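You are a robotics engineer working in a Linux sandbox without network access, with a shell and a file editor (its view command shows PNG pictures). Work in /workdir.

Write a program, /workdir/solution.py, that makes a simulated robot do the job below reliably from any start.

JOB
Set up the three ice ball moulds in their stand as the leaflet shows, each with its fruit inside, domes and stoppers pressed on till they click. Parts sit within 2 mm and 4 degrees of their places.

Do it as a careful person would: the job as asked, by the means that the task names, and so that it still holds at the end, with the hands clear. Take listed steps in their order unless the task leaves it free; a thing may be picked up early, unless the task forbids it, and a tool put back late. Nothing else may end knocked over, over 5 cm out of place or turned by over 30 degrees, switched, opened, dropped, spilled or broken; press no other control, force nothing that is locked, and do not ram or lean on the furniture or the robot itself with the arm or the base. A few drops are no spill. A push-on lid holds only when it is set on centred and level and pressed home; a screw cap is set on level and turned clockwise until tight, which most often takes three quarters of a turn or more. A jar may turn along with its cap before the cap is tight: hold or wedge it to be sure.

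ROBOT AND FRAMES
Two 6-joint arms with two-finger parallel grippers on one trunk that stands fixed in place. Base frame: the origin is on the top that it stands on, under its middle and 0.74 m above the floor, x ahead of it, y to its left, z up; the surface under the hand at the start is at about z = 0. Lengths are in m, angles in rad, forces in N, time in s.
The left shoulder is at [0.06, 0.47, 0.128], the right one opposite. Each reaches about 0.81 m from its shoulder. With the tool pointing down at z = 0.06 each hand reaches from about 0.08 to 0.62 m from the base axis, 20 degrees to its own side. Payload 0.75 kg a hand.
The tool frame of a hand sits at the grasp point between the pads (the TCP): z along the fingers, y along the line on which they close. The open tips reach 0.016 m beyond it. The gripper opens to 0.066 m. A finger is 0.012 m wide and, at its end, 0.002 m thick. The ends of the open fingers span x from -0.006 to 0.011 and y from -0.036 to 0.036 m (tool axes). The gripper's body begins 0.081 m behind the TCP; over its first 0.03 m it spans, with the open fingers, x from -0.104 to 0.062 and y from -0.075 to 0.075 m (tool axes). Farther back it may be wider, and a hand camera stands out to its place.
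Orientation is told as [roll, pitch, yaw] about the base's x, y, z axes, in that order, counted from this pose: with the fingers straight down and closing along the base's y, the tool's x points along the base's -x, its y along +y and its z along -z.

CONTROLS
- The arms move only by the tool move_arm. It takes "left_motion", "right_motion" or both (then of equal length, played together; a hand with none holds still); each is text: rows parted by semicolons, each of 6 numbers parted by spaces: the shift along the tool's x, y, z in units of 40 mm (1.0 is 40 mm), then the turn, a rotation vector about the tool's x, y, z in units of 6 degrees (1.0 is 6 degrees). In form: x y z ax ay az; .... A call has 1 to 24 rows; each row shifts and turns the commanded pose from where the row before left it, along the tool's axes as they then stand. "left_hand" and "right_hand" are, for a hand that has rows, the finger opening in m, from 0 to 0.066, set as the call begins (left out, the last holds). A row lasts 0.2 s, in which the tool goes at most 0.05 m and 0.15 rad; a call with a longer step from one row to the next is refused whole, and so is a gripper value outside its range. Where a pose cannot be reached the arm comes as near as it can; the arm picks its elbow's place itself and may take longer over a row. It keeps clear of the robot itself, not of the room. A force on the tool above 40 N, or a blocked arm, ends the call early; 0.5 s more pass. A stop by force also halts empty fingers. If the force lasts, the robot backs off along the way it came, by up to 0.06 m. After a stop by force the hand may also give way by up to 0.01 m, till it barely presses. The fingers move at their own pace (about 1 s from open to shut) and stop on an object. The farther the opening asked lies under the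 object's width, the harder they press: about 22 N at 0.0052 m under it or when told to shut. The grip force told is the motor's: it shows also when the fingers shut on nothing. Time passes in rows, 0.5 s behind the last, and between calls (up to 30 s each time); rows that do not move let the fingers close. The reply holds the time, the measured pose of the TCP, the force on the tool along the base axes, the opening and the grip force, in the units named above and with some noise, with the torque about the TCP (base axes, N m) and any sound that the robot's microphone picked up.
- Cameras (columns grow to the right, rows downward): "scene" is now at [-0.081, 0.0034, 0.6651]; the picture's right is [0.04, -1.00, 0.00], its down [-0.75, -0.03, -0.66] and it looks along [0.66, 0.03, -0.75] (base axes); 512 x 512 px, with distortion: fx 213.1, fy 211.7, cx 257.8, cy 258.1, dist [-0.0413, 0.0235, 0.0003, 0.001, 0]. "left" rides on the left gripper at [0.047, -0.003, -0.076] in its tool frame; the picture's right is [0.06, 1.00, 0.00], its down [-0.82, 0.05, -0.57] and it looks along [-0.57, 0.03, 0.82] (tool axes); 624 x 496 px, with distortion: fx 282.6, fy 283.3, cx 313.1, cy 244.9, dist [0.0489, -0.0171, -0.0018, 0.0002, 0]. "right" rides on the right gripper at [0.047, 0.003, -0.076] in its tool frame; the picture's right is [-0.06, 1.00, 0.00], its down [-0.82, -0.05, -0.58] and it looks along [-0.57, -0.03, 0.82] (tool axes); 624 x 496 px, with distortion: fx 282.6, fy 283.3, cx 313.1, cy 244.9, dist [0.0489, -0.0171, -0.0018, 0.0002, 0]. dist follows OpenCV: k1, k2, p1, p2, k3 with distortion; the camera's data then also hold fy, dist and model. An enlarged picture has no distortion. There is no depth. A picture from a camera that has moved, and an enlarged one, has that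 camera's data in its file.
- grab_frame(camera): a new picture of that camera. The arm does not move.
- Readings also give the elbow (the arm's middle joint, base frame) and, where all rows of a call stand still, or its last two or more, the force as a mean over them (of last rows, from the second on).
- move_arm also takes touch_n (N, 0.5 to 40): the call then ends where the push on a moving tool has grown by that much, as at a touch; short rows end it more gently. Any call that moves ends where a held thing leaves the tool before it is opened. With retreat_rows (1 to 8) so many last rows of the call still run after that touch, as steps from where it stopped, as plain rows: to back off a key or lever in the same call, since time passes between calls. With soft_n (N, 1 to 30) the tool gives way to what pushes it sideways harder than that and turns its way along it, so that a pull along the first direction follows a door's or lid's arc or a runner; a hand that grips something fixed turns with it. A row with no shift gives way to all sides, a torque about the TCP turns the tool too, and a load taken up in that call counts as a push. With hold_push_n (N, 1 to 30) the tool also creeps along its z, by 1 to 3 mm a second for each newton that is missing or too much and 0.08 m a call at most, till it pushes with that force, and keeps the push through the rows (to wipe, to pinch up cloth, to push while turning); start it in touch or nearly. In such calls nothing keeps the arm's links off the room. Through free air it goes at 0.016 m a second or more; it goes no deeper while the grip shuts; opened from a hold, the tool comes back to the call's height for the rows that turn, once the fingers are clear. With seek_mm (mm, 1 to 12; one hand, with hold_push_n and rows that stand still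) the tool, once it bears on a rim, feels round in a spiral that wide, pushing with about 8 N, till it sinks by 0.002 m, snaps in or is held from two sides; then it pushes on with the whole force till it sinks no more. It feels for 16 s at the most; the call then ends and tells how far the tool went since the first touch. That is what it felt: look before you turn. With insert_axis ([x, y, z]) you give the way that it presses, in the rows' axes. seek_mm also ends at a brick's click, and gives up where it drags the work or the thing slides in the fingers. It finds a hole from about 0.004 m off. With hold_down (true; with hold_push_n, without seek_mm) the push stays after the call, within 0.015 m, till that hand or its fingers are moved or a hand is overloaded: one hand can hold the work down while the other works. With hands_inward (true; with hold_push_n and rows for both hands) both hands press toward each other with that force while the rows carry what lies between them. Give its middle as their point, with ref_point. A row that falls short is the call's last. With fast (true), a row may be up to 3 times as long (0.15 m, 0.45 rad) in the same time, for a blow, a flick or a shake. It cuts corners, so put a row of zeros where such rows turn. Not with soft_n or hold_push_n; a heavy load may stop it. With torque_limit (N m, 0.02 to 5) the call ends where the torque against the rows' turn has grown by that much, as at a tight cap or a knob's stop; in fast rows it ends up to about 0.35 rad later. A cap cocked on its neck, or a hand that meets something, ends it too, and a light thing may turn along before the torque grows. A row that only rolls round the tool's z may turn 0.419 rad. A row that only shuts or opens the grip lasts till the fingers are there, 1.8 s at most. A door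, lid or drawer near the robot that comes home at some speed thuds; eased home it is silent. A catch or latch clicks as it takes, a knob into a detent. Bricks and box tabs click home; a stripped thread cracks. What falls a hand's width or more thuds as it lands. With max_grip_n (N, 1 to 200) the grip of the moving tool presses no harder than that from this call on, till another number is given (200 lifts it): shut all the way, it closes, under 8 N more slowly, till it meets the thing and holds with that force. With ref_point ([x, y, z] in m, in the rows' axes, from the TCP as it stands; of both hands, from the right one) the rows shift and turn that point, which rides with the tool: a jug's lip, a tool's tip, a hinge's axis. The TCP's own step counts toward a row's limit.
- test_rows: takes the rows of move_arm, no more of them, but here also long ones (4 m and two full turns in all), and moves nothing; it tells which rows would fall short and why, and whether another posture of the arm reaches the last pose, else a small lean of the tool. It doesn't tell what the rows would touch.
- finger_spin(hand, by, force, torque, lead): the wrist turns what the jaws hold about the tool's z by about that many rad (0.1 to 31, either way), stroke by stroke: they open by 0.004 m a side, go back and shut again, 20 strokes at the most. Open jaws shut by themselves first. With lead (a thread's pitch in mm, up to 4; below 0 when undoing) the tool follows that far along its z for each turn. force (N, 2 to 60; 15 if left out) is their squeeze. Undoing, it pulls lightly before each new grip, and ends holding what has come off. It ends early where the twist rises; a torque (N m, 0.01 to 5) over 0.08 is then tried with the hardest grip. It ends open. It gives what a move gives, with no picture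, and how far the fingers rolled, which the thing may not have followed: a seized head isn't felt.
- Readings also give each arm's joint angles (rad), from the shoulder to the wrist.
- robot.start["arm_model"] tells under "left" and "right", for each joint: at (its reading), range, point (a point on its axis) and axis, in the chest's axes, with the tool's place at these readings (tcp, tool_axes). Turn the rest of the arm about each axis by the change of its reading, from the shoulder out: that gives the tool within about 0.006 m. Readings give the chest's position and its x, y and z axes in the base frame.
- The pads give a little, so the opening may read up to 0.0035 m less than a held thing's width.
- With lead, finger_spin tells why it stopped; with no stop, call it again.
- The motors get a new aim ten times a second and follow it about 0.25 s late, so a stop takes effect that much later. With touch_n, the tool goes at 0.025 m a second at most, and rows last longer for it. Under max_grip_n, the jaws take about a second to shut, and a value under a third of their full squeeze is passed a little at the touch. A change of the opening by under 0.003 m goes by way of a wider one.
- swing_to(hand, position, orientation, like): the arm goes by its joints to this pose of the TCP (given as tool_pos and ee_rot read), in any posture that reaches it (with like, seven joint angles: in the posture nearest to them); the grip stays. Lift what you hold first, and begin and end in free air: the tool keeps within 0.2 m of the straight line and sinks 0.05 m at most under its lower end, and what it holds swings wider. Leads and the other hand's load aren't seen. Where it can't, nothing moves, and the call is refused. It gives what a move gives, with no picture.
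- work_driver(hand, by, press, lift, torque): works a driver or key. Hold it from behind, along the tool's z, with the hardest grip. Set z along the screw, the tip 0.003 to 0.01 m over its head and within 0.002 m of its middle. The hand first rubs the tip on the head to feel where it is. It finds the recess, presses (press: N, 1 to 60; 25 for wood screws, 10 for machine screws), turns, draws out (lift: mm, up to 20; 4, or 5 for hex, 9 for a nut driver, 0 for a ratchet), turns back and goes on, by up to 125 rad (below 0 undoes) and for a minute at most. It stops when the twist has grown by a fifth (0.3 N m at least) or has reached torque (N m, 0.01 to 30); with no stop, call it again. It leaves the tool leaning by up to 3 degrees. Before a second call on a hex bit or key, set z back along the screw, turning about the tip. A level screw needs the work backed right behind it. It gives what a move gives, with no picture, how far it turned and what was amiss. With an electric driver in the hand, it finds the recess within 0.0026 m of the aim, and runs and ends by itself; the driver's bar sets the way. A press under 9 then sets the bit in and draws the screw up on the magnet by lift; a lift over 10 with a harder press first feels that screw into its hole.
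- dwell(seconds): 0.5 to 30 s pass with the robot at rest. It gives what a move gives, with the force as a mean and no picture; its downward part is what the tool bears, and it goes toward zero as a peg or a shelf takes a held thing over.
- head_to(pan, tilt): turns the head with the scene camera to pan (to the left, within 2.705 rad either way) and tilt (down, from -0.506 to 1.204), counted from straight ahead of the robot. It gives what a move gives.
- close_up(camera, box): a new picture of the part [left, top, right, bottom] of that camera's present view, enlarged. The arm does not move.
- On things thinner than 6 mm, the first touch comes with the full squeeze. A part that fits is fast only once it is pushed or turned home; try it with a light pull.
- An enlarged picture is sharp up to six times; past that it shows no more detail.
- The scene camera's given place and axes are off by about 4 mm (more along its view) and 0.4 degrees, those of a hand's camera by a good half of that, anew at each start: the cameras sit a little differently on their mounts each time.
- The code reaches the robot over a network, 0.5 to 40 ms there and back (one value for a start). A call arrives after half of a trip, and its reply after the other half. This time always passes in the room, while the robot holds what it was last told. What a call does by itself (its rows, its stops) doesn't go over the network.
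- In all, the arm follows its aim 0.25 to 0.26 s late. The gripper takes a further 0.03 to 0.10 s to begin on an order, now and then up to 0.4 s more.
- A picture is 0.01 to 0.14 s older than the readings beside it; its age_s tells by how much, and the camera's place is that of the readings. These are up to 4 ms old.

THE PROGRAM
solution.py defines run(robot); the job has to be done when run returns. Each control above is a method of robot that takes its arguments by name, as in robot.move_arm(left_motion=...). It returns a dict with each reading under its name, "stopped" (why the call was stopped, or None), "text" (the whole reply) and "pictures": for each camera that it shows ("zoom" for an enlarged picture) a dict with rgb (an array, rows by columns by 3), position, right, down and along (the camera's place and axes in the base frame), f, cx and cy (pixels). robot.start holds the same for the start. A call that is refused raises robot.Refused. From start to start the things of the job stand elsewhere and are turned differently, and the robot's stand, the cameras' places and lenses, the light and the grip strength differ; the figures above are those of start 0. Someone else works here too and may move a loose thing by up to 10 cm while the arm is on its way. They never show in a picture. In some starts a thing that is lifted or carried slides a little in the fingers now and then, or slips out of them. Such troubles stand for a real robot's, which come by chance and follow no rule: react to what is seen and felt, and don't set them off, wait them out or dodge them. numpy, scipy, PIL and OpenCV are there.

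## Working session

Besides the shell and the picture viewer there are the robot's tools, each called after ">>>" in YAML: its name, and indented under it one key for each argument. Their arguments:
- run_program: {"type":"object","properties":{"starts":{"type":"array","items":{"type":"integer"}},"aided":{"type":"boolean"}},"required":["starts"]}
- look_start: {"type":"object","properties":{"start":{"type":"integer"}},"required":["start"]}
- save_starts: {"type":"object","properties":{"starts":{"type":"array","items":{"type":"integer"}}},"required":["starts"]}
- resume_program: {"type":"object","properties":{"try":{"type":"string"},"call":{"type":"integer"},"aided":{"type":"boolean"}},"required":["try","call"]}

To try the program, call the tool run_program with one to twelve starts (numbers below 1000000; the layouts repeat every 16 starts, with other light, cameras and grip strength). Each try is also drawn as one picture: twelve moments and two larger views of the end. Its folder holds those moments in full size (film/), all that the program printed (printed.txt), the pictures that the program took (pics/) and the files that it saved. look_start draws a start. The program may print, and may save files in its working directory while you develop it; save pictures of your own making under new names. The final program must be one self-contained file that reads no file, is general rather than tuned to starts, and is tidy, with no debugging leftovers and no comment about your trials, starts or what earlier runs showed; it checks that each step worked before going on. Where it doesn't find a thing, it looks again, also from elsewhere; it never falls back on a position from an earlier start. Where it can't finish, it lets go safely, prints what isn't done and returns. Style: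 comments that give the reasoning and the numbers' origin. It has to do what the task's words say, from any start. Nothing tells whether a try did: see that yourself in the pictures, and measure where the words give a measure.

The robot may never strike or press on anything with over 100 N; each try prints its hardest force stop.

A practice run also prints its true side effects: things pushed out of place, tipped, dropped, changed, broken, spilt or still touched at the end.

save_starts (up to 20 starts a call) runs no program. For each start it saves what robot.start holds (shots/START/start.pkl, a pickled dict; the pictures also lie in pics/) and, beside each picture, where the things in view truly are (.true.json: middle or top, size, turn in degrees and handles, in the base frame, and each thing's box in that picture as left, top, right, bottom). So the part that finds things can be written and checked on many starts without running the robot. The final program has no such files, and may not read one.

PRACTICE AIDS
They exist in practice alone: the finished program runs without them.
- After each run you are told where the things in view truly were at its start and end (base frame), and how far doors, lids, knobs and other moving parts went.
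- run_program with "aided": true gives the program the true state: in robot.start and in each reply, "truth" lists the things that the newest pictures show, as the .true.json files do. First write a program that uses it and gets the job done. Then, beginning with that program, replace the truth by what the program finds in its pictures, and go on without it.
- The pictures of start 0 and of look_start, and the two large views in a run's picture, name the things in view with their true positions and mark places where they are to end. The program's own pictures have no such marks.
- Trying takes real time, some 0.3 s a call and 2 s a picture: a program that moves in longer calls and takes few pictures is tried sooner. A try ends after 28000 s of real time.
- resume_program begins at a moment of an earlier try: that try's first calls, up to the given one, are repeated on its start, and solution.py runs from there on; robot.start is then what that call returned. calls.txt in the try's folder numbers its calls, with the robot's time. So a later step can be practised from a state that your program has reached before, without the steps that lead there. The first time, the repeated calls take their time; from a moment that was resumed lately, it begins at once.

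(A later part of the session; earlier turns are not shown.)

```bash
cd /workdir/dev/src; cat c_arm.py e_hand.py
```

```text
# ---------------------------------------------------------------- the arms

ROW_SHIFT, ROW_TURN = 0.04, 6 * DEG       # the units of a row of move_arm
FULL_OPEN = 0.066
WALL_Y = -0.595                           # the room's wall, just beyond the right shoulder
# Joint friction and sag, from commands against readings: how far a command has to lead a joint
# whose angle rises, or one whose angle falls (rad).
LEAD_RISING = np.array([1, -3, -3, 3, 3, 3]) * 1e-3
LEAD_FALLING = np.array([-6, -34, -15, -2, -3, -7]) * 1e-3
PLAY = np.array([12, 10, 12, 16, 16, 12]) * 1e-3     # a step back by this much crosses a gear's play


class Arm:
    """One arm with its gripper.

    Joints are waist, shoulder, elbow, forearm roll, wrist pitch and wrist roll. Poses given to
    the moves are true poses. `offsets` (true joint angles minus read ones) and `shift`, both learnt
    from pictures of the stand, turn them into readings, and `lead` turns those into commands.
    """

    def __init__(self, robot, side):
        self.robot, self.side = robot, side
        model = robot.start["arm_model"][side]
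        chest = np.array(robot.start["chest position"])
        points = np.array(model["point"]) + chest
        sense = np.sign(model["axis"][0][2])
        self.senses = np.array([sense, 1, 1, sense, 1, sense])
        self.limits = np.sort(np.delete(model["range"], 2, axis=0) * self.senses[:, None], axis=1)
        self.shoulder, elbow, wrist = points[1], points[3], points[5]
        self.upper_arm = np.linalg.norm(elbow - self.shoulder)
        self.forearm = np.linalg.norm(wrist - elbow)
        self.hand = np.linalg.norm(model["tcp"] + chest - wrist)
        # The upper arm is cranked: the elbow lies this angle ahead of the shoulder's reading.
        reach = (elbow - self.shoulder) @ heading(sense * model["at"][0])
        self.crank = np.arctan2(reach, elbow[2] - self.shoulder[2]) - model["at"][1]
        self.offsets, self.shift, self.lead = np.zeros(6), np.zeros(3), np.zeros(6)
        self.ways = None                  # the joints' directions in the last settling
        self.clicks, self.refused = 0, []
        self.note(robot.start)
        # Rows count from the commanded pose, which is known exactly only from a swing to a stop.
        self.command, self.exact = self.reading, False

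    def note(self, reply):
        self.joints = np.delete(reply[self.side + "_joint angles"], 2) * self.senses
        self.opening = reply[self.side + "_gripper_width"]
        self.force = np.array(reply[self.side + "_ft_force"])
        rotation = Rotation.from_euler("xyz", reply[self.side + "_ee_rot"]).as_matrix()
        self.reading = pose_of(reply[self.side + "_tool_pos"], rotation @ TOOL_DOWN)
        self.clicks += any(sound in str(reply.get("heard")) for sound in ("snap", "click"))

    # -- kinematics

    def forward(self, joints):
        across = np.array([0.0, 1.0, 0.0])
        waist = turn(UP * joints[0])
        elbow = self.shoulder + waist @ turn(across * (joints[1] + self.crank))[:, 2] * self.upper_arm
        forearm = waist @ turn(across * (joints[1] + joints[2]))
        tool = forearm @ turn(UP * joints[3]) @ turn(across * joints[4]) @ turn(UP * joints[5])
        return pose_of(elbow + forearm[:, 2] * self.forearm + tool[:, 2] * self.hand, tool)

    def solve(self, pose):
        """Joint angles for a pose, elbow up; a pose out of reach gives the stretched arm."""
        wrist = pose[:3, 3] - pose[:3, 2] * self.hand - self.shoulder
        cosine = np.clip((wrist @ wrist - self.upper_arm ** 2 - self.forearm ** 2)
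                         / (2 * self.upper_arm * self.forearm), -1, 1)
        bend = np.arccos(cosine)
        waist = np.arctan2(wrist[1], wrist[0])
        lean = (np.arctan2(np.hypot(wrist[0], wrist[1]), wrist[2])
                - np.arctan2(self.forearm * np.sin(bend), self.upper_arm + self.forearm * cosine))
        rest = (turn(UP * waist) @ turn([0, lean + bend, 0])).T @ pose[:3, :3]
        return np.array([waist, lean - self.crank, bend + self.crank, np.arctan2(rest[1, 2], rest[0, 2]),
                         np.arccos(np.clip(rest[2, 2], -1, 1)), np.arctan2(rest[2, 1], -rest[2, 0])])

    def strain(self, joints):
        """0 for an easy posture, growing toward awkward ones, infinite for those not to be taken."""
        # The back of the upper arm swings out behind the shoulder when the hand comes near.
        back = 0.3 * np.sin(joints[1]) - 0.02 * np.cos(joints[1])
        back_y = self.shoulder[1] + back * np.sin(joints[0]) - 0.03 * abs(np.cos(joints[0]))
        bend = joints[2] - self.crank
        margins = np.r_[joints - self.limits[:, 0], self.limits[:, 1] - joints]
        # Seen from above, the forearm has to stay clear of the scene camera's mast at the origin.
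        reach = self.upper_arm * np.sin(joints[1] + self.crank) + self.forearm * np.sin(joints[1] + joints[2])
        out = heading(joints[0])
        by_mast = np.linalg.norm((self.shoulder + out * np.clip(-self.shoulder @ out, 0, reach))[:2])
        if (back_y < WALL_Y or by_mast < 0.085 or margins.min() < 0.13 or bend < 0.4 or joints[4] < 0.3
                or abs(joints[3]) > 1.5):
            return np.inf
        # A nearly straight elbow or wrist follows its command badly.
        return (4 * max(0, 0.9 - bend) ** 2 + 4 * max(0, 0.7 - joints[4]) ** 2
                + 10 * max(0, 0.3 - margins.min()) + 0.3 * joints[3] ** 2 + 0.02 * joints[5] ** 2)

    def pose_at(self, joints):
        return shifted(self.forward(joints + self.offsets), self.shift)

    def joints_for(self, pose):
        return self.solve(shifted(pose, -self.shift)) - self.offsets

    def at_height(self, joints, height):
        """The joints with the tool shifted to that height; at a joint's limit, it leans or falls short."""
        pose = self.pose_at(joints)
        lifted = joints + wrapped(self.joints_for(shifted(pose, UP * (height - pose[2, 3]))) - joints)
        least = np.maximum(self.limits[:, 0] + 0.08, [-np.inf, -np.inf, self.crank + 0.3, -np.inf, 0.2, -np.inf])
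        return np.clip(lifted, least, self.limits[:, 1] - 0.08)

    @property
    def pose(self):
        """Where the tool is believed to be."""
        return self.pose_at(self.joints)

    # -- moves

    def rows(self, poses):
        steps = [inverse(a) @ b for a, b in zip([self.command] + poses, poses)]
        rows = [np.r_[step[:3, 3] / ROW_SHIFT, turn_vector(step[:3, :3]) / ROW_TURN] for step in steps]
        return {self.side + "_motion": ";".join(" ".join(f"{value:.5f}" for value in row) for row in rows)}

    def play(self, poses, opening=None, **options):
        """Send the commanded poses as one row each; returns why the arm stopped, or None."""
        if opening is not None:
            options[self.side + "_hand"] = float(np.clip(opening, 0, FULL_OPEN))
        for first in range(0, len(poses), 24):
            batch = poses[first:first + 24]
            reply = self.robot.move_arm(**self.rows(batch), **options)
            self.note(reply)
            self.command = batch[-1]
            stopped = reply["stopped"] or "out of reach" in reply["text"] and "it is not where it was sent"
            if stopped or "hold_push_n" in options:
                self.command, self.exact, self.lead, self.ways = self.reading, False, np.zeros(6), None
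                return stopped or None
        return None

    def allows(self, poses):
        """Whether the controller, which also keeps the robot off itself, would go through these poses."""
        stations = [self.joints_for(pose) for pose in poses]
        lead_in = [self.at_height(joints, 0.22) for joints in np.linspace(self.joints, stations[0], 4)[1:]]
        reply = self.robot.test_rows(**self.rows([self.forward(joints) for joints in lead_in + stations]))
        return not reply.get(self.side + " hand would fall short")

    def was_refused(self, pose):
        near = [other for other in self.refused if np.linalg.norm((pose - other)[:3, 3]) < 0.012]
        return any(gap_between(pose, other)[1] < 18 * DEG for other in near)

    def poses_along(self, commands, stride):
        """Commanded poses that pass the given joint angles, within the limits of a row."""
        poses, joints = [], self.solve(self.command)
        for command in commands:
            fine = [self.forward(q) for q in np.linspace(joints, command, 5)]
            need = max(max(shift / stride, angle / 0.135) for shift, angle in map(gap_between, fine, fine[1:]))
            count = int(np.ceil(4 * need - 1e-3))
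            poses += [self.forward(q) for q in np.linspace(joints, command, count + 1)[1:]]
            joints = command
        return poses or [self.command]

    def swing(self, pose):
        """An absolute move in free air; after it the commanded pose is known again."""
        self.lead, self.ways = (LEAD_RISING + LEAD_FALLING) / 2, None
        joints = self.joints_for(pose) + self.lead
        command = self.forward(joints)
        angles = Rotation.from_matrix(command[:3, :3] @ TOOL_DOWN).as_euler("xyz")
        reply = self.robot.swing_to(hand=self.side, position=command[:3, 3].tolist(), orientation=angles.tolist(),
                                    like=np.insert(joints * self.senses, 2, 0).tolist())
        self.note(reply)
        self.command, self.exact = (self.reading, False) if reply["stopped"] else (command, True)

    def follow(self, poses, stride=0.045, **options):
        """Pass the poses by the joints, leading each joint by its friction."""
        commands, joints, self.ways = [], self.joints, None
        for goal in map(self.joints_for, poses):
            step = goal - joints
            lead = np.where(np.abs(step) < 3e-3, self.lead, np.where(step > 0, LEAD_RISING, LEAD_FALLING))
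            if np.abs(lead - self.lead).max() > 8e-3:
                commands.append(joints + lead)
            commands.append(goal + lead)
            joints, self.lead = goal, lead
        stopped = self.play(self.poses_along(commands, stride), **options)
        if stopped:
            raise Trouble(f"the {self.side} arm was stopped on its way: {stopped}")

    def settle(self, pose, way_in, **options):
        """Come to the pose with each joint last moving as it will on the way further in.

        Friction and gear play then stand the same after every such approach and all through the
        next move, so what a picture shows here can be corrected to about a millimetre.
        """
        goal = self.joints_for(pose)
        if self.ways is None:
            self.ways = np.where(self.joints_for(shifted(pose, 0.02 * way_in)) - goal > -2e-3, 1, -1)
            self.lead = np.where(self.ways > 0, LEAD_RISING, LEAD_FALLING)
        back = self.joints_for(shifted(pose, -0.008 * way_in)) - self.ways * PLAY
        commands = [back + self.lead - self.ways * (LEAD_RISING - LEAD_FALLING), back + self.lead]
        approach = [self.forward(goal + self.lead + share * (back - goal)) for share in (0.6, 0.3, 0.1, 0, 0, 0)]
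        stopped = self.play(self.poses_along(commands, 0.02) + approach, **options)
        if stopped:
            raise Trouble(f"the {self.side} arm was stopped near its goal: {stopped}")
        self.lead = self.solve(self.command) - self.joints

    def slide(self, pose, stride=0.005, **options):
        """A short straight move that keeps the present lead; returns why it stopped, or None."""
        goal = self.forward(self.joints_for(pose) + self.lead)
        shift, angle = gap_between(self.command, goal)
        count = max(1, int(np.ceil(max(shift / stride, angle / 0.06))))
        return self.play([blend(self.command, goal, (k + 1) / count) for k in range(count)], **options)

    def seek(self, way_in, force):
        """Feel round in a spiral until the held thing sinks in, and then push it home."""
        axis = (self.pose[:3, :3].T @ way_in).tolist()
        if not self.play([self.command] * 2, hold_push_n=force, seek_mm=4, insert_axis=axis):
            # A search that runs out leaves the commanded pose deep in the work; a stop resets it.
            self.slide(shifted(self.pose, 0.008 * way_in), stride=0.002, touch_n=1)

    def grip(self, opening, **options):
        self.play([self.command], opening, **options)


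# ---------------------------------------------------------------- the hands

WHOLE_VIEW, NEAR_VIEW = [0, 0, 624, 496], [112, 0, 512, 318]      # the latter: what lies before the fingers
EASE = 4.5 * MM                           # opened by this much the fingers are free, and still fit into a cup
# Spread of the joints' reading errors (rad) and of the arm's place as the scene camera has it (m).
ERROR_SPREAD = np.array([13, 5, 8, 40, 23, 38, 7, 5, 4]) * 1e-3


def hand_outline(opening):
    """Points on the outside of the hand, in the tool frame, from the robot's data sheet."""
    fingers = [(x, opening / 2 + thick, 0.016 - back)
               for back in np.array([0, 5, 11, 19, 30, 44, 60, 78]) * MM
               for x in np.linspace(-3 * MM - 0.33 * back, 9 * MM + 0.19 * back, 3)
               for thick in (0, 2.5 * MM + 0.45 * back)]
    body = [(x, y, -0.081) for x in np.linspace(-0.104, 0.062, 8) for y in np.linspace(-0.075, 0.075, 7)]
    camera = [(0.064, y, -0.064) for y in (-0.021, 0, 0.021)]
    wrist = [(x, y, z) for x in (-0.07, 0, 0.07) for y in (-0.07, 0, 0.07) for z in (-0.13, -0.19)]
    return np.vstack([fingers, np.array(fingers) * [1, -1, 1], body, camera, wrist])


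class Hand(Arm):
    """An arm with its camera, and the part that it holds."""

    def __init__(self, robot, side):
        super().__init__(robot, side)
        self.told_mount = inverse(self.reading) @ camera_pose(robot.start["pictures"][side])
        self.mount = self.told_mount      # the camera in the tool frame
        self.calibrated = False
        self.held, self.grasp = None, None        # the part, and its pose in the tool frame
        # Parked here, the arm hides none of the work from the scene camera.
        self.rest = pose_of([0.33, 0.9 * self.shoulder[1], 0.25], TOOL_DOWN)

    def outline(self, opening):
        points = hand_outline(opening)
        return np.vstack([points] + [hull[::3] for hull in self.held.shape.placed(self.grasp)]) if self.held else points

    def play(self, poses, opening=None, **options):
        stopped = super().play(poses, opening, **options)
        if self.held and (self.opening < self.held.grip.width - 6 * MM or "left the tool" in (stopped or "")):
            part, self.held = self.held, None
            part.lost_at = self.pose[:3, 3]
            super().play([self.command], part.grip.width + EASE)
            raise Trouble(f"the {part.name} slipped out of the fingers")
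        return stopped

    def look(self, box=WHOLE_VIEW):
        picture = self.robot.close_up(camera=self.side, box=box)["pictures"]["zoom"]
        # The arm may have crept since its last reply; the picture's place tells by how much.
        reading = camera_pose(picture) @ inverse(self.told_mount)
        self.joints, self.reading = self.joints + self.solve(reading) - self.solve(self.reading), reading
        view = View(picture, self.pose @ self.mount)
        view.hidden |= view.cover([apply(self.pose, hull) for hull in finger_hulls(self.opening)], 4)
        return view

    def align_camera(self):
        """Correct the camera's mounting error, by the fingers that it sees."""
        view = View(self.robot.close_up(camera=self.side, box=WHOLE_VIEW)["pictures"]["zoom"], self.told_mount)
        edges = finger_edges(self.opening)
        pose, _ = refine(view, np.eye(4), lambda eye: [edges], view.eye, [0.003] * 6, narrowing(25))
        dbg('fingers', self.side, support(view, pose, edges).mean(), pose[:3, 3] / MM, turn_vector(pose[:3, :3]) / DEG)  #DBG
        if support(view, pose, edges).mean() < 0.6:
            raise Trouble(f"the {self.side} camera does not make out its fingers")
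        self.mount = inverse(pose) @ self.told_mount

    def learn(self, sights):
        """Fit the arm's errors to sights, each its joint readings and the tool's true pose."""
        def misses(errors):
            self.offsets, self.shift = np.split(errors * ERROR_SPREAD, [6])
            poses = [(self.pose_at(joints), true) for joints, true in sights]
            return np.concatenate([errors] + [np.r_[(a - b)[:3, 3] / MM, turn_vector(a[:3, :3] @ b[:3, :3].T) / (0.4 * DEG)]
                                              for a, b in poses])

        return np.abs(misses(least_squares(misses, np.zeros(9), loss="soft_l1").x)[9:]).max(initial=0)

    def held_edges(self, eye, blends):
        outline, *inner = self.held.edges(eye)
        if self.held.kind != "stopper":
            return [outline] + inner
        # In the hand's shade its top may be darker than its wall, and its dome has its colour.
        plain = [Edges(edges.points, edges.tangents, bold=True) for edges in (outline, inner[0])]
        return plain if blends else [outline, plain[1]]

    def see_held(self, view, blends=False, jolted=False):
        """Measure how the part sits in the fingers, and hide it in the view; returns whether it is made out.

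        Where it `blends` with what lies behind it, it is only checked that it sits as before.
        """
        part, local = self.held, view.in_frame(self.pose)
        pivot, down = part.grip.height * UP, self.pose[:3, :3].T @ -UP

        def edges_of(eye):
            return self.held_edges(eye, blends)

        def fitted(start, spread, reach):
            grasp, _ = refine(local, start, edges_of, pivot, spread * np.repeat([MM, DEG], 3), narrowing(reach))
            borne = np.concatenate([support(local, grasp, edges) for edges in edges_of(apply(inverse(grasp), local.eye))])
            return borne.sum() / (len(borne) + 5), grasp

        def fitting(fit):
            """A stopper's few edges fit in many poses; its outline has to cover its colour too."""
            if part.kind != "stopper":
                return fit[0]
            near = local.cover(Ball(48).placed(pose_of(apply(self.grasp, pivot) - 24 * MM * UP)))
            seen = view.patches(part.colour, 8) & near & ~view.hidden
            return fit[0] + 2 * overlap(local.cover(part.shape.placed(fit[1])) & ~view.hidden, seen)

        # Flat pads centre it between them and square it to them; it is free to slide and to rock.
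        # A stopper's picture tells its tilt only to some degrees; how it lay on the table tells more.
        free, unrocked = np.array([4, 0.6, 4, 1.5, 8, 1.5]), np.array([2, 0.4, 2, 0.3, 0.3, 0.3])
        fits = [fitted(self.grasp, unrocked, 6) if part.kind == "stopper" else fitted(self.grasp, free, 3)]
        enough = 0.5 if part.kind == "stopper" and not jolted else 0.8
        starts = [(0, 0, 12), (4, 0, 12), (-4, 0, 12), (8, 0, 12), (13, 0, 12), (0, 0, 28)]
        rocks = {"fruit": (), "stopper": (12, 24, 40, 56, 72)}.get(part.kind, (12, 24))
        if fits[0][0] < enough and not blends:
            for slid, rocked, reach in starts + [(0, sign * rock, 12) for rock in rocks for sign in (1, -1)]:
                start = self.grasp @ pose_of(pivot, turn(self.grasp[1, :3] * rocked * DEG)) @ pose_of(-pivot)
                fits.append(fitted(shifted(start, slid * MM * down), free, reach))
                if fits[-1][0] > 0.8:
                    break
        quality, grasp = max(fits, key=fitting)
        dbg('  held', fits[0][0], quality, (apply(grasp, pivot) - apply(self.grasp, pivot)) / MM, turn_vector(grasp[:3, :3] @ self.grasp[:3, :3].T) / DEG)  #DBG
        if quality > 0.3 and not blends:
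            # The smaller it looks, the worse that tells its distance; weigh it against how parts slide.
            moved, sight = (apply(grasp, pivot) - start for start in (apply(self.grasp, pivot), local.eye))
            likely = (1.2 * MM) ** 2 * np.eye(3) + (4 * MM) ** 2 * np.outer(down, down)
            error = (0.2 * MM) ** 2 * np.eye(3) + (25e-6 / part.shape.radius) ** 2 * np.outer(unit(sight), unit(sight))
            grasp = shifted(grasp, -error @ np.linalg.solve(likely + error, moved))
            dbg('   taken', (apply(grasp, pivot) - apply(self.grasp, pivot)) / MM)  #DBG
            self.grasp = grasp
        show(local, [(self.grasp, edges_of(apply(inverse(self.grasp), local.eye)))])  #DBG
        view.hidden |= local.cover(part.shape.placed(self.grasp), 4)
        return quality > (0.42 if blends else 0.3)
```

```bash
cd /workdir/dev/src; cat d_bench.py
```

```text
# ---------------------------------------------------------------- what lies on the bench

# A part's place when it is home, above its socket's floor: the bowl's bottom is 4 mm thick, the
# dome's 7 mm skirt enters the 36 mm cup, and the stopper's 8.8 mm plug enters the 41 mm dome.
SEAT_HEIGHTS = {"cup": 0, "fruit": 4 * MM, "dome": 29 * MM, "stopper": 61.2 * MM}
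TABLE_X, TABLE_Y = (0.0, 0.66), (-0.57, 0.60)        # the part of the table where things are looked for


def off_mast(points):
    """How far each point is from the scene camera's mast, which stands at the origin."""
    return np.hypot(points[..., 0], points[..., 1]) - 0.045


class Relief:
    """A height map of the things on the table, for keeping the hands off them."""

    CELL = 2.5 * MM
    CORNER, SHAPE = np.array([-0.15, -0.7]), (360, 560)
    LEVELS = np.array([11.5, 21, 25, 30, 36, 42, 48, 56, 68, 82, 96, 130, 180, 230, 290]) * MM

    def __init__(self, heights=None):
        self.heights = np.zeros(self.SHAPE, np.float32) if heights is None else heights.copy()
        self.layers = None

    @classmethod
    def cells(cls, points):
        """Column and row in the map."""
        return ((np.asarray(points)[..., :2] - cls.CORNER) / cls.CELL)[..., ::-1]

    @classmethod
    def grid(cls, height):
        rows, columns = np.indices(cls.SHAPE)
        return np.dstack([cls.CORNER[0] + rows * cls.CELL, cls.CORNER[1] + columns * cls.CELL,
                          np.full(cls.SHAPE, height)])

    def add(self, hulls):
        for points in hulls:
            body = np.zeros_like(self.heights)
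            cv2.fillConvexPoly(body, cv2.convexHull(np.round(self.cells(points)).astype(np.int32)), points[:, 2].max())
            np.maximum(self.heights, body, out=self.heights)
        self.layers = None

    def height_at(self, point):
        column, row = np.clip(np.round(self.cells(point)).astype(int), 0, np.array(self.SHAPE[::-1]) - 1)
        return self.heights[row, column]

    def gaps(self, points):
        """For each level that things reach, how far the points are from such things, seen from above."""
        if self.layers is None:
            self.layers = []
            for below, level in zip(np.r_[1 * MM, self.LEVELS], self.LEVELS):
                mask = (self.heights > below).astype(np.uint8)
                if (self.heights[mask > 0] <= level).any():
                    gap = cv2.distanceTransform(1 - mask, cv2.DIST_L2, 5) - cv2.distanceTransform(mask, cv2.DIST_L2, 5)
                    self.layers.append((level, gap * self.CELL))
        cells = self.cells(points)
        return [(level, sample(gap, cells)) for level, gap in self.layers]

    def clearance(self, points):
        """How far each point is from the nearest thing, the table apart; negative inside one."""
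        return np.min([np.maximum(gap, points[..., 2] - level) for level, gap in self.gaps(points)], axis=0)

    def highest_near(self, points, reach):
        return np.max([level * (gap < reach) for level, gap in self.gaps(points)], axis=0)


def from_above(view, image, height):
    """An image of the view, laid out like the relief's map as if all were at that height."""
    pixels = view.project(Relief.grid(height)).astype(np.float32)
    return cv2.remap(image, pixels[..., 0], pixels[..., 1], cv2.INTER_NEAREST)


def on_table(places):
    x, y = places[..., 0], places[..., 1]
    return (x > TABLE_X[0]) & (x < TABLE_X[1]) & (y > TABLE_Y[0]) & (y < TABLE_Y[1])


def outlines(mask, least_area):
    contours = cv2.findContours(mask.astype(np.uint8), cv2.RETR_EXTERNAL, cv2.CHAIN_APPROX_SIMPLE)[0]
    return [contour for contour in contours if cv2.contourArea(contour) > least_area]


def leaflet_mask(view, stand_middle):
    """The leaflet is the white thing behind the stand; its drawings would pass for parts."""
    darkest, brightest = view.rgb.min(axis=2), view.rgb.max(axis=2)
    rows, columns = np.indices(darkest.shape)
    places = view.on_level(np.dstack([columns, rows]), 0) - stand_middle
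    # Glare pales the wood, so white is judged against the table's own tint.
    tint = 1 - darkest / (brightest + 1)
    white = (tint < 0.25 * np.median(tint)) & (darkest > 0.7 * np.median(brightest))
    white &= (np.abs(places[..., 1]) < 0.45) & (places[..., 0] > 0.09)
    white = cv2.morphologyEx(white.astype(np.uint8), cv2.MORPH_CLOSE, np.ones((5, 5)))
    mask = view.blank()
    for contour in outlines(cv2.morphologyEx(white, cv2.MORPH_OPEN, np.ones((7, 7))), 500):
        if contour[..., 1].min() < 10:    # it is tall, and runs out of the picture
            cv2.fillConvexPoly(mask, cv2.convexHull(contour), 1)
    return mask


def board_heights(views):
    """The boards are dark brown rectangles; the tan rings on them stand up to 21 mm high."""
    dark, tan = np.zeros(Relief.SHAPE, np.uint8), np.zeros(Relief.SHAPE, np.uint8)
    within = on_table(Relief.grid(0))
    for view in views:
        red, green, blue = np.moveaxis(from_above(view, view.rgb, BOARD_TOP), 2, 0)
        wooden = within & (red > 1.15 * green) & (green > 1.05 * blue) | within & (green > 1.25 * blue)
        wooden &= from_above(view, 1 - view.hidden, BOARD_TOP) > 0
        table = np.percentile(green[wooden], 60)
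        dark |= wooden & (green < 0.64 * table)
        tan |= wooden & (green > 0.72 * table)
    heights = np.zeros(Relief.SHAPE, np.float32)
    solid = cv2.morphologyEx(cv2.morphologyEx(dark, cv2.MORPH_CLOSE, np.ones((3, 3))), cv2.MORPH_OPEN, np.ones((9, 9)))
    for contour in outlines(solid, 0.012 / Relief.CELL ** 2):
        cv2.fillConvexPoly(heights, np.round(cv2.boxPoints(cv2.minAreaRect(contour))).astype(np.int32), BOARD_TOP)
    inner = cv2.erode(heights, np.ones((11, 11))) > 0
    heights[cv2.morphologyEx(tan & inner, cv2.MORPH_CLOSE, np.ones((5, 5))) > 0] = 0.0205
    return heights


class Bench:
    """What is known of the stand, the parts and the rest of the table."""

    def __init__(self, robot):
        self.robot = robot
        picture = robot.start["pictures"]["scene"]
        self.lens = Lens(picture, camera_pose(picture))
        self.parts = [Part(kind, colour) for kind in SEAT_HEIGHTS for colour in COLOURS]
        self.placed = []                  # the parts that are in the stand
        self.stand = None
        self.leaflet, self.boards = Relief(), Relief()
        # The controller keeps the hands out of about such a cylinder round each arm's base.
        chest = robot.start["chest position"]
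        self.bases = [0.1 * circle(24) + np.add(model["point"][0], chest) * [1, 1, 0] + 0.08 * UP
                      for model in map(robot.start["arm_model"].get, ("left", "right"))]

    @property
    def loose(self):
        return [part for part in self.parts if part not in self.placed]

    def is_due(self, part):
        """Whether all that goes under the part is in place."""
        return part is next((other for other in self.loose if other.colour == part.colour), None)

    def seat(self, part):
        """The part's home, in the stand's frame."""
        return pose_of(SOCKETS[part.colour] + UP * SEAT_HEIGHTS[part.kind])

    def mounted(self):
        return [Body(part.shape, part.colour, self.seat(part)) for part in self.placed if part.kind == "cup"]

    def cup_of(self, part):
        return next(other for other in self.parts if (other.kind, other.colour) == ("cup", part.colour))

    def count_in(self, part):
        """Note that the part is in place. What clicks on is one body with its cup from then on."""
        self.placed.append(part)
        if part.kind in JOINED:
            cup = self.cup_of(part)
            cup.shape, cup.doubted = JOINED[part.kind], False

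    def stand_hulls(self):
        plate = np.vstack([rectangle(UP * height, PLATE_HALF) for height in (0, PLATE_TOP)])
        return [apply(self.stand, plate)] + [hull for body in RINGS + self.mounted()
                                             for hull in body.solid.placed(self.stand @ body.pose)]

    def relief(self, without=None):
        relief = Relief(np.maximum(self.leaflet.heights, self.boards.heights))
        relief.add(self.stand_hulls() + self.bases)
        for part in self.loose:
            if part.pose is not None and part is not without:
                relief.add(part.shape.placed(part.pose))
        return relief

    def conceal(self, view, part, known):
        """A copy of the view without what looks like the part: labels, the moulds so far, and known parts."""
        view = copy.copy(view)
        colour = "pink" if part.name == "cherry" else part.colour
        hulls = [apply(self.stand, rectangle(label_middle(colour), LABEL_HALF))]
        for other in self.placed:
            if other.kind not in JOINED and other.cue in (colour, part.cue):
                hulls += other.shape.placed(self.stand @ self.seat(other))
        hulls += [hull for other in known for hull in other.shape.placed(other.pose)]
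        view.hidden = view.hidden | view.cover(hulls, int(2.5 * MM * view.scale(self.stand[:3, 3])) + 1)
        return view

    def floors_at(self, place):
        """The heights at which a part seen there may rest: table or board, and on the stand more."""
        if not on_table(place) or self.leaflet.height_at(place) > 0:
            return []
        by_stand = (np.abs(apply(inverse(self.stand), place)[:2]) < PLATE_HALF + 0.015).all()
        return [BOARD_TOP / 2] + ([20 * MM, 40 * MM] if by_stand else [])

    def sight(self, view, parts, wanted, depth_spread, focus, known=()):
        """Convincing fits of the parts, at places for which wanted(place) holds."""
        found = [sighting for part in parts for sighting in sightings(
            self.conceal(view, part, known), part, lambda place: self.floors_at(place) if wanted(place) else [],
            depth_spread, focus)]
        # The scene camera is not believed where a closer look has failed twice.
        return [(score, part, pose) for score, part, pose in found if view.pose is not self.lens.pose
                or sum(np.linalg.norm(apply(pose, part.shape.middle) - place) < 0.02 for place in part.missed_at) < 2]

    def pick_out(self, view, part, depth_spread, focus, within=1.0):
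        """Whether the view shows the part that near the focus; notes its pose."""
        rivals = [other for other in self.loose if other.cue == part.cue]
        known = [other for other in rivals if other is not part and other.pose is not None and within < 1]
        found = self.sight(view, rivals, lambda place: np.linalg.norm((place - focus)[:2]) < within, depth_spread, focus, known)
        dbg('  sight', [(round(s, 2), p.name, round(lowest(p.shape, q) / MM), round(angle_between(q[:3, 2], UP) / DEG)) for s, p, q in found])  #DBG
        if part not in self.adopt(found):
            return False
        if part.kind in ("fruit", "stopper") or view.pose is self.lens.pose:
            self.lay_down(part, view.eye, 0.014 if view.pose is self.lens.pose else 0.008)
        return True

    def inspect(self, view, part):
        """Whether the view shows the part in its seat, or askew on it; notes its pose."""
        # The stand is placed by all but this mould, whose state is in question.
        around = copy.copy(view)
        others = [body for body in self.mounted() if body.colour != part.colour]
        if part.kind != "fruit" and part.shape is not CUP:
            around.hidden = view.hidden | view.cover(DOME.placed(self.stand @ self.seat(Part("dome", part.colour))), 6)
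        stand, _, quality = fit_stand(around, self.stand, others, [0.002] * 3 + [0.01] * 3, 0.005)
        view = view.in_frame(stand if quality > 0.3 else self.stand)
        pose = fit_on_seat(view, part, self.seat(part), self.mounted())
        show(view, [] if pose is None else [(pose, part.edges(apply(inverse(pose), view.eye)))])  #DBG
        part.pose = None if pose is None else self.stand @ pose
        dbg('  seat?', quality, (stand - self.stand)[:3, 3] / MM, pose is not None and np.array(self.off_home(part)) / [MM, MM, DEG])  #DBG
        return pose is not None

    def off_home(self, part):
        """How far the part's middle is from its home, sideways and in height, and its tilt."""
        miss = apply(inverse(self.stand @ self.seat(part)), part.middle) - part.shape.middle
        return np.linalg.norm(miss[:2]), abs(miss[2]), 0 if part.kind == "fruit" else angle_between(part.pose[:3, 2], UP)

    def is_on_seat(self, part):
        """Whether it lies in or on what takes it, however askew."""
        return part.pose is not None and self.off_home(part)[0] < 0.026

    def may_be_on_seat(self, part):
        """Whether the part was seen on its seat, or left the hand near it."""
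        seat = apply(self.stand, SOCKETS[part.colour])
        return self.is_on_seat(part) or part.lost_at is not None and np.linalg.norm((part.lost_at - seat)[:2]) < 0.06

    def is_home(self, part):
        # A seated part is centred by its seat; one that has missed it stands on a rim, high or tilted.
        limits = (12 * MM, 9 * MM, 1) if part.kind == "fruit" else (3.5 * MM, 4 * MM, 6 * DEG)
        return part.pose is not None and np.less(self.off_home(part), limits).all()

    # -- the scene camera

    def scene_view(self, points):
        picture = self.robot.close_up(camera="scene", box=self.lens.box_around(points))["pictures"]["zoom"]
        return View(picture, self.lens.pose)

    def stand_guesses(self, view):
        """Where the stand was, then wherever two label-sized patches lie as two of its labels do."""
        if self.stand is not None:
            yield self.stand
        coloured = np.max([view.cue(colour) for colour in COLOURS], axis=0)
        unlettered = cv2.morphologyEx(coloured, cv2.MORPH_CLOSE, np.ones((9, 9)))
        masks = {colour: view.patches(colour, 0) for colour in COLOURS}
        spots = [(max(COLOURS, key=lambda colour: np.count_nonzero(masks[colour] & blob)),
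                  view.on_level(centroid(blob), PLATE_TOP))
                 for blob in blobs(view, (unlettered > 0.42).astype(np.uint8))
                 if 350e-6 < true_area(view, blob, PLATE_TOP) < 1300e-6]
        for (first, here), (second, there) in itertools.combinations(spots, 2):
            apart = label_middle(first) - label_middle(second)
            if first != second and abs(np.linalg.norm(here - there) - np.linalg.norm(apart)) < 0.01:
                rotation = turn_onto(apart, here - there)
                yield pose_of((here - rotation @ label_middle(first)) * [1, 1, 0], rotation)

    def find_stand(self, views):
        for view in views:
            for guess in self.stand_guesses(view):
                pose, _, quality = fit_stand(view, guess, self.mounted(), [0.01, 0.01, 0.006, 0.01, 0.01, 0.1], 0.008)
                if quality > 0.45:
                    if self.stand is None:
                        # The stand is on the table, which corrects the camera's height.
                        self.lens.pose[2, 3] -= pose[2, 3]
                    self.stand = levelled(pose)
                    return
        raise Trouble("the stand is not to be seen")

    def survey(self):
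        """Look over the table in three strips; both hands have to be out of the way."""
        views = [self.scene_view(rectangle(np.array([0.3, y, 0]), (0.26, 0.21))) for y in (0.04, 0.33, -0.27)]
        self.find_stand(views)
        self.check_mounted()
        shadow = np.zeros(Relief.SHAPE, np.uint8)
        for view in views:
            leaflet = leaflet_mask(view, self.stand[:3, 3])
            shadow |= from_above(view, leaflet, 0)
            view.hidden |= leaflet
        # The leaflet leans back from its foot at 56 degrees; take it for 65, and as 0.28 m high.
        behind = np.cumsum(np.maximum.accumulate(shadow, axis=0), axis=0) * Relief.CELL
        self.leaflet = Relief(np.minimum(behind * np.tan(65 * DEG), 0.28).astype(np.float32))
        missing = [part for part in self.loose if not self.still_there(views, part)]
        for part in missing:
            part.pose = None
        found = []
        for view in views:
            margin = 0.035 * view.scale(self.stand[:3, 3])

            def wanted(place):
                pixel = view.project(place)
                return (pixel > margin).all() and (pixel < view.size - margin).all()

            found += self.sight(view, missing, wanted, 0.004, self.stand[:3, 3])
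        found = self.adopt(found)
        for part in found:
            self.hide(views, part)
        self.boards = Relief(board_heights(views))
        for part in found:
            self.lay_down(part, self.lens.eye, 0.014)

    def check_mounted(self):
        """Count as loose again any cup, with what it carries, that does not show straight in its socket."""
        covered = [part.colour for part in self.loose if self.may_be_on_seat(part)]
        cups = [part for part in self.placed if part.kind == "cup" and not part.doubted and part.colour not in covered]
        if cups:
            view = self.scene_view(np.vstack(self.stand_hulls())).in_frame(self.stand)
            for cup in cups:
                pose = fit_on_seat(view, cup, self.seat(cup), [])
                dbg('   mounted', cup.colour, pose is not None and np.array(gap_between(pose, self.seat(cup))) / [MM, DEG])  #DBG
                if pose is None or np.greater(gap_between(pose, self.seat(cup)), (6 * MM, 7 * DEG)).any():
                    self.doubt(cup)

    def doubt(self, cup):
        """Have a cup that counts as in place checked again from close by, and its fruit too while it is open."""
        dbg(' doubt', cup.name)  #DBG
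        for part in list(self.placed):
            if part is cup or part.colour == cup.colour and cup.shape is CUP:
                self.placed.remove(part)
                part.pose, part.doubted = None, True

    def lay_down(self, part, eye, most):
        """Size tells a part's distance poorly: move it along the line of sight until it rests."""
        points, sight = np.vstack(part.shape.placed(part.pose)), unit(part.middle - eye)
        foot = points[points[:, 2] < points[:, 2].min() + 0.5 * MM].mean(axis=0)
        for floor in (BOARD_TOP, 0):
            shift = sight * (floor - foot[2]) / sight[2]
            on_plate = (np.abs(apply(inverse(self.stand), foot + shift)[:2]) < PLATE_HALF).all()
            if abs(shift[2]) < most and (on_plate or self.boards.height_at(foot + shift) > 0) == (floor > 0):
                part.pose = shifted(part.pose, shift)
                return

    def hide(self, views, part, pose=None):
        for view in views:
            view.hidden |= view.cover(part.shape.placed(part.pose if pose is None else pose), 3)

    def still_there(self, views, part):
        if part.pose is None:
            return False
        view = min(views, key=lambda view: np.abs(view.project(part.middle) - view.size / 2).max())
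        pose, _ = refine(view, part.pose, part.edges, part.shape.middle, [0.004, 0.004, 0.002] + [DEG] * 3, (6, 4, 3, 2))
        outline = part.borne_out(view, pose)[0]
        if len(outline) < 12 or outline.mean() < 0.7 or (part.kind == "fruit" and judge_fruit(view, pose, part) < 0.3):
            return False
        self.hide(views, part, pose)
        return True

    def adopt(self, found):
        """Take the best sighting of each part, and each spot for one part only."""
        taken = []
        for _, part, pose in sorted(found, key=lambda sighting: -sighting[0]):
            middle = apply(pose, part.shape.middle)
            if part not in taken and all(np.linalg.norm((other.middle - middle)[:2]) > 0.016 for other in taken):
                part.pose = pose
                taken.append(part)
        return taken


def levelled(pose):
    """The same place and heading, flat on the table."""
    return pose_of(pose[:3, 3] * [1, 1, 0], turn_onto(pose[:3, 2], UP) @ pose[:3, :3])
```

```bash
cd /workdir/dev/src; cat f_plan.py
```

```text
# ---------------------------------------------------------------- choosing how to hold a part

# height: where on the part's axis the pads meet it; bite: how far from the fingertips that is;
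# width: of the part there; lean: how far the tool may lean off the part's axis when it is set in,
# and reach: when it is taken; play: how much wider the fingers are then. The heights keep the
# fingertips 2.5 mm or more above the socket's ring, the dome's shoulder and the dome's neck.
PLAY_AROUND = 14 * MM
Grip = collections.namedtuple("Grip", "height bite width lean reach play", defaults=[np.pi, PLAY_AROUND])
GRIPS = {"cup": Grip(27 * MM, 8 * MM, 57 * MM, 30 * DEG),
         "dome": Grip(35.5 * MM, 4.5 * MM, 22 * MM, 35 * DEG, 91 * DEG),
         "stopper": Grip(18 * MM, 4.5 * MM, 17.6 * MM, 50 * DEG)}
# These serve only to right a part that is upside down.
INVERTED_GRIPS = {"cup": Grip(12 * MM, 8 * MM, 57 * MM, -np.pi),
                  "dome": Grip(11.5 * MM, 6 * MM, 57 * MM, -np.pi),
                  "stopper": Grip(15 * MM, 3.5 * MM, 17.6 * MM, -np.pi)}
ENTRY = {"cup": 14 * MM, "fruit": 32 * MM, "dome": 7 * MM, "stopper": 8.8 * MM}      # how far each goes into its seat
# A part let go at up to RIGHTING from upright falls onto its foot, one let go at TIPPED onto its
# side; both are 10 degrees or more short of where its weight would tip it the other way.
RIGHTING = {"cup": 45 * DEG, "fruit": 0, "dome": 50 * DEG, "stopper": 0}
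TIPPED = 120 * DEG
ON_SIDE = {"cup": 90 * DEG, "fruit": 0, "dome": 125 * DEG, "stopper": 90 * DEG}
SPINS = np.array([pose_of(rotation=turn(UP * angle)) for angle in np.arange(0, 360, 15) * DEG])
MOST_TILT = 56 * DEG                      # of the tool; beyond it the gripper's body comes down on the table
LEANS = np.arange(-180, 180, 10) * DEG
HOVER = 60 * MM                           # from this far back the hand's camera sees a part whole
RELAY_COST = 5                            # of setting a part down on the way, against strain and crowding
MOST_COST = 25                            # a plan that costs more would touch something


def grip_for(part, pose):
    """How to take the part. After a snag, every other try is with the fingers barely open."""
    tight = part.snags % 2
    if part.kind == "fruit":
        grip = Grip(part.shape.radius, 2.5 * MM if tight else 5 * MM, part.shape.height, 20 * DEG)
    else:
        grip = (INVERTED_GRIPS if pose[2, 2] < -0.2 else GRIPS)[part.kind]
    return grip._replace(play=EASE) if tight else grip


def take_width(part):
    return min(FULL_OPEN, part.grip.width + part.grip.play)


def open_width(part):
    return min(FULL_OPEN, part.grip.width + PLAY_AROUND)


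def holding(part, lean):
    """The tool's pose in the part's frame: closing across its axis, and leaning about that line."""
    rotation = turn([0, lean, 0]) @ TOOL_DOWN
    return pose_of(UP * part.grip.height - rotation @ (TIPS - UP * part.grip.bite), rotation)


def backed(pose, distance):
    return shifted(pose, -distance * pose[:3, 2])


def squared(part):
    """The part's pose, turned about its own axis so that its y is level."""
    axis = UP if part.kind == "fruit" else part.pose[:3, 2]
    if part.kind == "stopper":            # it rests only upright, on its head or flat on its side
        resting = UP * np.sign(axis[2]) if abs(axis[2]) > 0.7 else unit(axis * [1, 1, 0])
        axis = resting if angle_between(axis, resting) < 12 * DEG else axis
    level = unit(np.cross(UP, axis)) if abs(axis[2]) < np.cos(DEG) else unit(np.cross(axis, [1, 0, 0]))
    rotation = np.column_stack([np.cross(level, axis), level, axis])
    return pose_of(part.middle - rotation @ part.shape.middle, rotation)


def spun(hand, frame, hold, relief, opening):
    """The tool poses, as (cost, pose), that hold a part at `frame`; it is round, so there are many."""
    points = hand_outline(opening)
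    room = 1 * MM + 0.07 * (0.016 - points[:, 2])        # pose errors grow with the distance from the tips
    options = []
    poses = frame @ SPINS @ hold
    for pose in poses[poses[:, 2, 2] < -np.cos(MOST_TILT)]:
        cost = hand.strain(hand.joints_for(pose)) + 0.5 * hand.strain(hand.joints_for(backed(pose, HOVER)))
        if cost < np.inf and not hand.was_refused(pose):
            placed = apply(pose, points)
            gaps = np.min([relief.clearance(placed), off_mast(placed), placed[:, 2]], axis=0) - room
            crowding = 0.08 * np.square(ramp(gaps, 10 * MM, 0)).sum() + 2 * max(0, -gaps.min() / MM)
            options.append((cost + crowding + (angle_between(pose[:3, 2], -UP) / (35 * DEG)) ** 2, pose))
    return options


def cheapest(options):
    return min((option[0] for option in options), default=np.inf)


def seat_options(bench, relief, hand, part, hold):
    """The ways for this hand to set the part in, held thus."""
    lean = angle_between(hold[:3, 2], -UP)
    if lean > part.grip.lean + 6 * DEG:
        return []
    frame = bench.stand @ bench.seat(part)
    # With a fruit the fingers go into the cup, so the hand is checked as it passes the rim.
    above = UP * ENTRY["fruit"] * (part.kind == "fruit")
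    return [(cost + 0.5 * (lean / part.grip.lean) ** 2, shifted(pose, -above), hand)
            for cost, pose in spun(hand, shifted(frame, above), hold, relief, open_width(part))]


def onward_costs(bench, relief, hand, part):
    """For each lean of a grasp, the cost of getting the part home: at once, or setting it down on the way."""
    costs = {lean: cheapest(seat_options(bench, relief, hand, part, holding(part, lean))) for lean in LEANS}
    if part.kind == "fruit":              # it has no axis, so how it is taken does not bind how it is set in
        costs = dict.fromkeys(LEANS, min(costs.values()))
    for lean in LEANS:
        # With a small lean it can be stood upright, with a larger one laid on its side; from
        # straight above its foot it can only be moved to where there is more room.
        tilts = [max(0, abs(lean) - RIGHTING[part.kind]), max(0, abs(lean) - TIPPED), 0]
        costs[lean] = min([costs[lean]] + [(k + 1) * RELAY_COST + (tilt / (35 * DEG)) ** 2
                                           for k, tilt in enumerate(tilts) if tilt < (51, 45, 1)[k] * DEG])
    return {lean: cost for lean, cost in costs.items() if abs(lean) <= part.grip.reach}


def grasp_options(hand, part, frame, relief, onward, budget=MOST_COST):
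    """The ways for this hand to take the part at `frame`, with the cost of getting it home from there."""
    return [(cost + onward[lean], pose, hand) for lean in onward if onward[lean] < budget
            for cost, pose in spun(hand, frame, holding(part, lean), relief, take_width(part))]


def pick_options(bench, hand, part):
    relief, part.grip = bench.relief(without=part), grip_for(part, part.pose)
    return grasp_options(hand, part, squared(part), relief, onward_costs(bench, relief, hand, part))


def holds_of(hand):
    """The tool's pose in the held part's frame; a fruit has no axis, and allows any."""
    part = hand.held
    if part.kind != "fruit":
        return [inverse(hand.grasp)]
    centre = apply(hand.grasp, part.shape.middle)
    rotations = [holding(part, lean)[:3, :3] for lean in np.arange(-20, 21, 10) * DEG]
    return [pose_of(part.shape.middle - rotation @ centre, rotation) for rotation in rotations]


def free_spots(bench, relief, part):
    """Ten places on the table, some way apart, with room around them and not far from the stand."""
    spots = np.array([[x, y, 0] for x in np.arange(0.1, 0.48, 0.02) for y in np.arange(-0.24, 0.34, 0.02)])
    room = np.minimum(np.minimum(relief.clearance(spots), off_mast(spots)) - part.shape.radius, 0.045)
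    merit = room / 0.01 - np.linalg.norm(spots - bench.stand[:3, 3], axis=1) / 0.15
    chosen = []
    for spot in spots[np.argsort(-merit)][np.sort(-merit) < 0]:
        if len(chosen) < 10 and all(np.linalg.norm(spot - other) > 0.055 for other in chosen):
            chosen.append(spot)
    return chosen


def resting(part, spot, tilt, azimuth):
    """The part's pose with its middle over the spot, tilted thus and touching the table."""
    rotation = turn(UP * azimuth) @ turn([0, tilt, 0])
    pose = pose_of(spot - rotation @ part.shape.middle, rotation)
    return shifted(pose, -UP * lowest(part.shape, pose))


def relay_options(bench, relief, hand, hands):
    """The ways to set the held part down on a free spot, with the cost of getting it home from there."""
    part, holds, onward = hand.held, holds_of(hand), {}
    righting, on_side = RIGHTING[part.kind], ON_SIDE[part.kind]
    # The tilt at which it is let go, that at which it then rests, and a cost for the fall or the delay.
    stances = {(0, 0, 0)}
    if angle_between(holds[0][:3, 2], -UP) > 35 * DEG:
        stances |= {(tilt, 0, tilt) for tilt in (righting / 2, righting)}
        stances |= {(on_side, on_side, 0), (TIPPED, on_side, 0.5), (np.pi, np.pi, RELAY_COST)}
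    options = []
    for (tilt, rest, extra), spot in itertools.product(sorted(stances), free_spots(bench, relief, part)):
        for azimuth in np.arange(0, 360, 30) * DEG if 0 < tilt < np.pi else [0]:
            ways = [way for hold in holds
                    for way in spun(hand, resting(part, spot, tilt, azimuth), hold, relief, open_width(part))]
            budget = min(cheapest(options) + 2, MOST_COST) - cheapest(ways) - extra
            if budget > 0:
                after, frame = copy.copy(part), resting(part, spot, rest, azimuth)
                after.grip = grip_for(part, frame)
                if after.grip not in onward:
                    onward[after.grip] = {other: onward_costs(bench, relief, other, after) for other in hands}
                then = min(cheapest(grasp_options(other, after, frame, relief, costs, budget))
                           for other, costs in onward[after.grip].items())
                # A spot that has been tried has not served.
                then += sum(np.linalg.norm((spot - tried[:3, 3])[:2]) < 0.04 for tried in part.grasps)
                options += [(cost + extra + then, pose, hand) for cost, pose in ways]
    return options


def way_over(hand, corners, relief, opening):
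    """Poses up, by the joints past the corners, and down to the last; None if there is no such way.

    A load is carried as low as the things allow, so that it has not far to fall.
    """
    ends, points = (hand.pose, corners[-1]), hand.outline(max(opening, hand.opening))
    room, stride = (0.018, 0.02) if hand.held else (0.028, 0.04)
    line = [hand.joints]
    for last in map(hand.joints_for, corners):
        count = max(1.2 * gap_between(hand.pose_at(line[-1]), hand.pose_at(last))[0] / stride, np.abs(last - line[-1]).max() / 0.12)
        line += list(np.linspace(line[-1], last, int(count) + 2)[1:])
    steps = np.abs(np.subtract.outer(*[np.arange(len(line))] * 2))
    slope = 0.014 if hand.held else 0                    # for each step; an empty hand flies level
    heights = np.maximum(min(end[2, 3] for end in ends) * (not hand.held),
                         np.max([ends[k][2, 3] - 0.014 * steps[k] for k in (0, -1)], axis=0))
    for _ in range(6):
        way = [hand.pose_at(hand.at_height(joints, height)) for joints, height in zip(line, heights)]
        placed = np.stack([apply(pose, points) for pose in way])
        lacking = (np.maximum(relief.highest_near(placed, room), BOARD_TOP) + room - placed[..., 2]).max(axis=1)
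        if lacking.max() < 2 * MM:
            break
        # Each station is as high as its neighbours need too.
        heights = np.maximum(heights, np.where(lacking > 0, heights + lacking - slope * np.maximum(steps - 1, 0), 0).max(axis=1))
    # The ends may be close by the mast; the way between is not to come closer.
    by_mast = min(0.015, *(off_mast(apply(end, points)).min() - 0.005 for end in ends))
    if lacking.max() > 2 * MM or heights.max() > 0.36 or off_mast(placed).min() < by_mast:
        return None
    up, down = ([hand.pose_at(hand.at_height(line[k], level)) for level in np.arange(ends[k][2, 3], heights[k] - 0.02, 0.04)[1:]]
                for k in (0, -1))
    return up + way + down[::-1] + corners[-1:]


def way_to(bench, hand, goal, opening):
    """The way to the goal, or None. A load goes along the stand's side, and not over other parts."""
    relief, here, routes = bench.relief(), hand.pose, [[]]      # each corner with the share of the turn made by then
    start, end = (apply(inverse(bench.stand), pose[:3, 3]) for pose in (here, goal))
    if hand.held:
        lane = PLATE_HALF[0] + hand.held.shape.radius + 0.022
        corner_y = np.clip(start[1], -PLATE_HALF[1] - 0.02, PLATE_HALF[1] + 0.02)
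        for x in (-lane, lane):
            routes += [[([x, end[1], start[2]], 1)], [([x, corner_y, start[2]], 0.5), ([x, end[1], start[2]], 1)],
                       [([x, start[1], start[2]], 0.3), ([x, end[1], start[2]], 1)]]
    # Where nothing else serves, the hand goes and turns midway between the mast and the leaflet.
    detours = [[(apply(inverse(bench.stand), [x, *pose[1:3, 3]]), share) for share, pose in enumerate((here, goal))]
               for x in (0.26, 0.31)]
    # Or it is drawn in toward its shoulder to get round the mast.
    drawn_in = [apply(inverse(bench.stand), pose[:3, 3] + [0, np.sign(hand.shoulder[1]) * 0.09, 0]) for pose in (here, goal)]
    detours += [[(spot, share)] for share, spot in enumerate(drawn_in)]
    ways = []
    for route in routes + detours:
        if ways and route is detours[0]:
            break
        turned = [hand.pose_at(hand.joints + share * (hand.joints_for(goal) - hand.joints)) for _, share in route]
        corners = [pose_of(apply(bench.stand, spot), pose[:3, :3]) for (spot, _), pose in zip(route, turned)]
        if all(hand.strain(hand.joints_for(corner)) < 4 for corner in corners):
            poses = way_over(hand, corners + [goal], relief, opening)
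            if poses:
                places = np.array([pose[:3, 3] for pose in poses])
                over_things = relief.highest_near(places, hand.held.shape.radius if hand.held else 0) > 21 * MM
                ways.append(((places[:, 2] / 0.06 + 4 * over_things).sum(), poses))
    return min(ways, key=lambda way: way[0], default=(0, None))[1]


def viewpoints(hand, relief, point, distance):
    """Tool poses, as (cost, pose, hand), from which the hand's camera looks down at the point."""
    return [(cost, pose, hand) for lean in np.array([0, -15, 15, 30]) * DEG
            for cost, pose in spun(hand, pose_of(point), backed(pose_of(rotation=turn([0, lean, 0]) @ TOOL_DOWN), distance),
                                   relief, FULL_OPEN)]


def clear_backdrop(bench, hand):
    """A pose nearby in which the held part has neither its mould nor its label behind it.

    None where that is so already, or where there is no such pose.
    """
    part, relief = hand.held, bench.relief()
    alike = apply(bench.stand, [SOCKETS[part.colour] + 35 * MM * UP, label_middle(part.colour)])
    shifts = [0.02 * UP + distance * out for distance in (0.03, 0.06, 0.09) for out in circle(8)]
    for count, shift in enumerate([np.zeros(3)] + shifts):
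        pose = shifted(hand.pose, shift)
        eye, middle = (pose @ hand.mount)[:3, 3], apply(pose @ hand.grasp, part.shape.middle)
        if all(angle_between(middle - eye, spot - eye) > 0.14 + size / np.linalg.norm(spot - eye)
               for spot, size in zip(alike, (0.036, 0.028))):
            points = apply(pose, hand.outline(hand.opening))
            if count == 0:
                return None
            if min(relief.clearance(points).min(), off_mast(points).min()) > 0.012 and hand.strain(hand.joints_for(pose)) < 4:
                return pose
    return None
```

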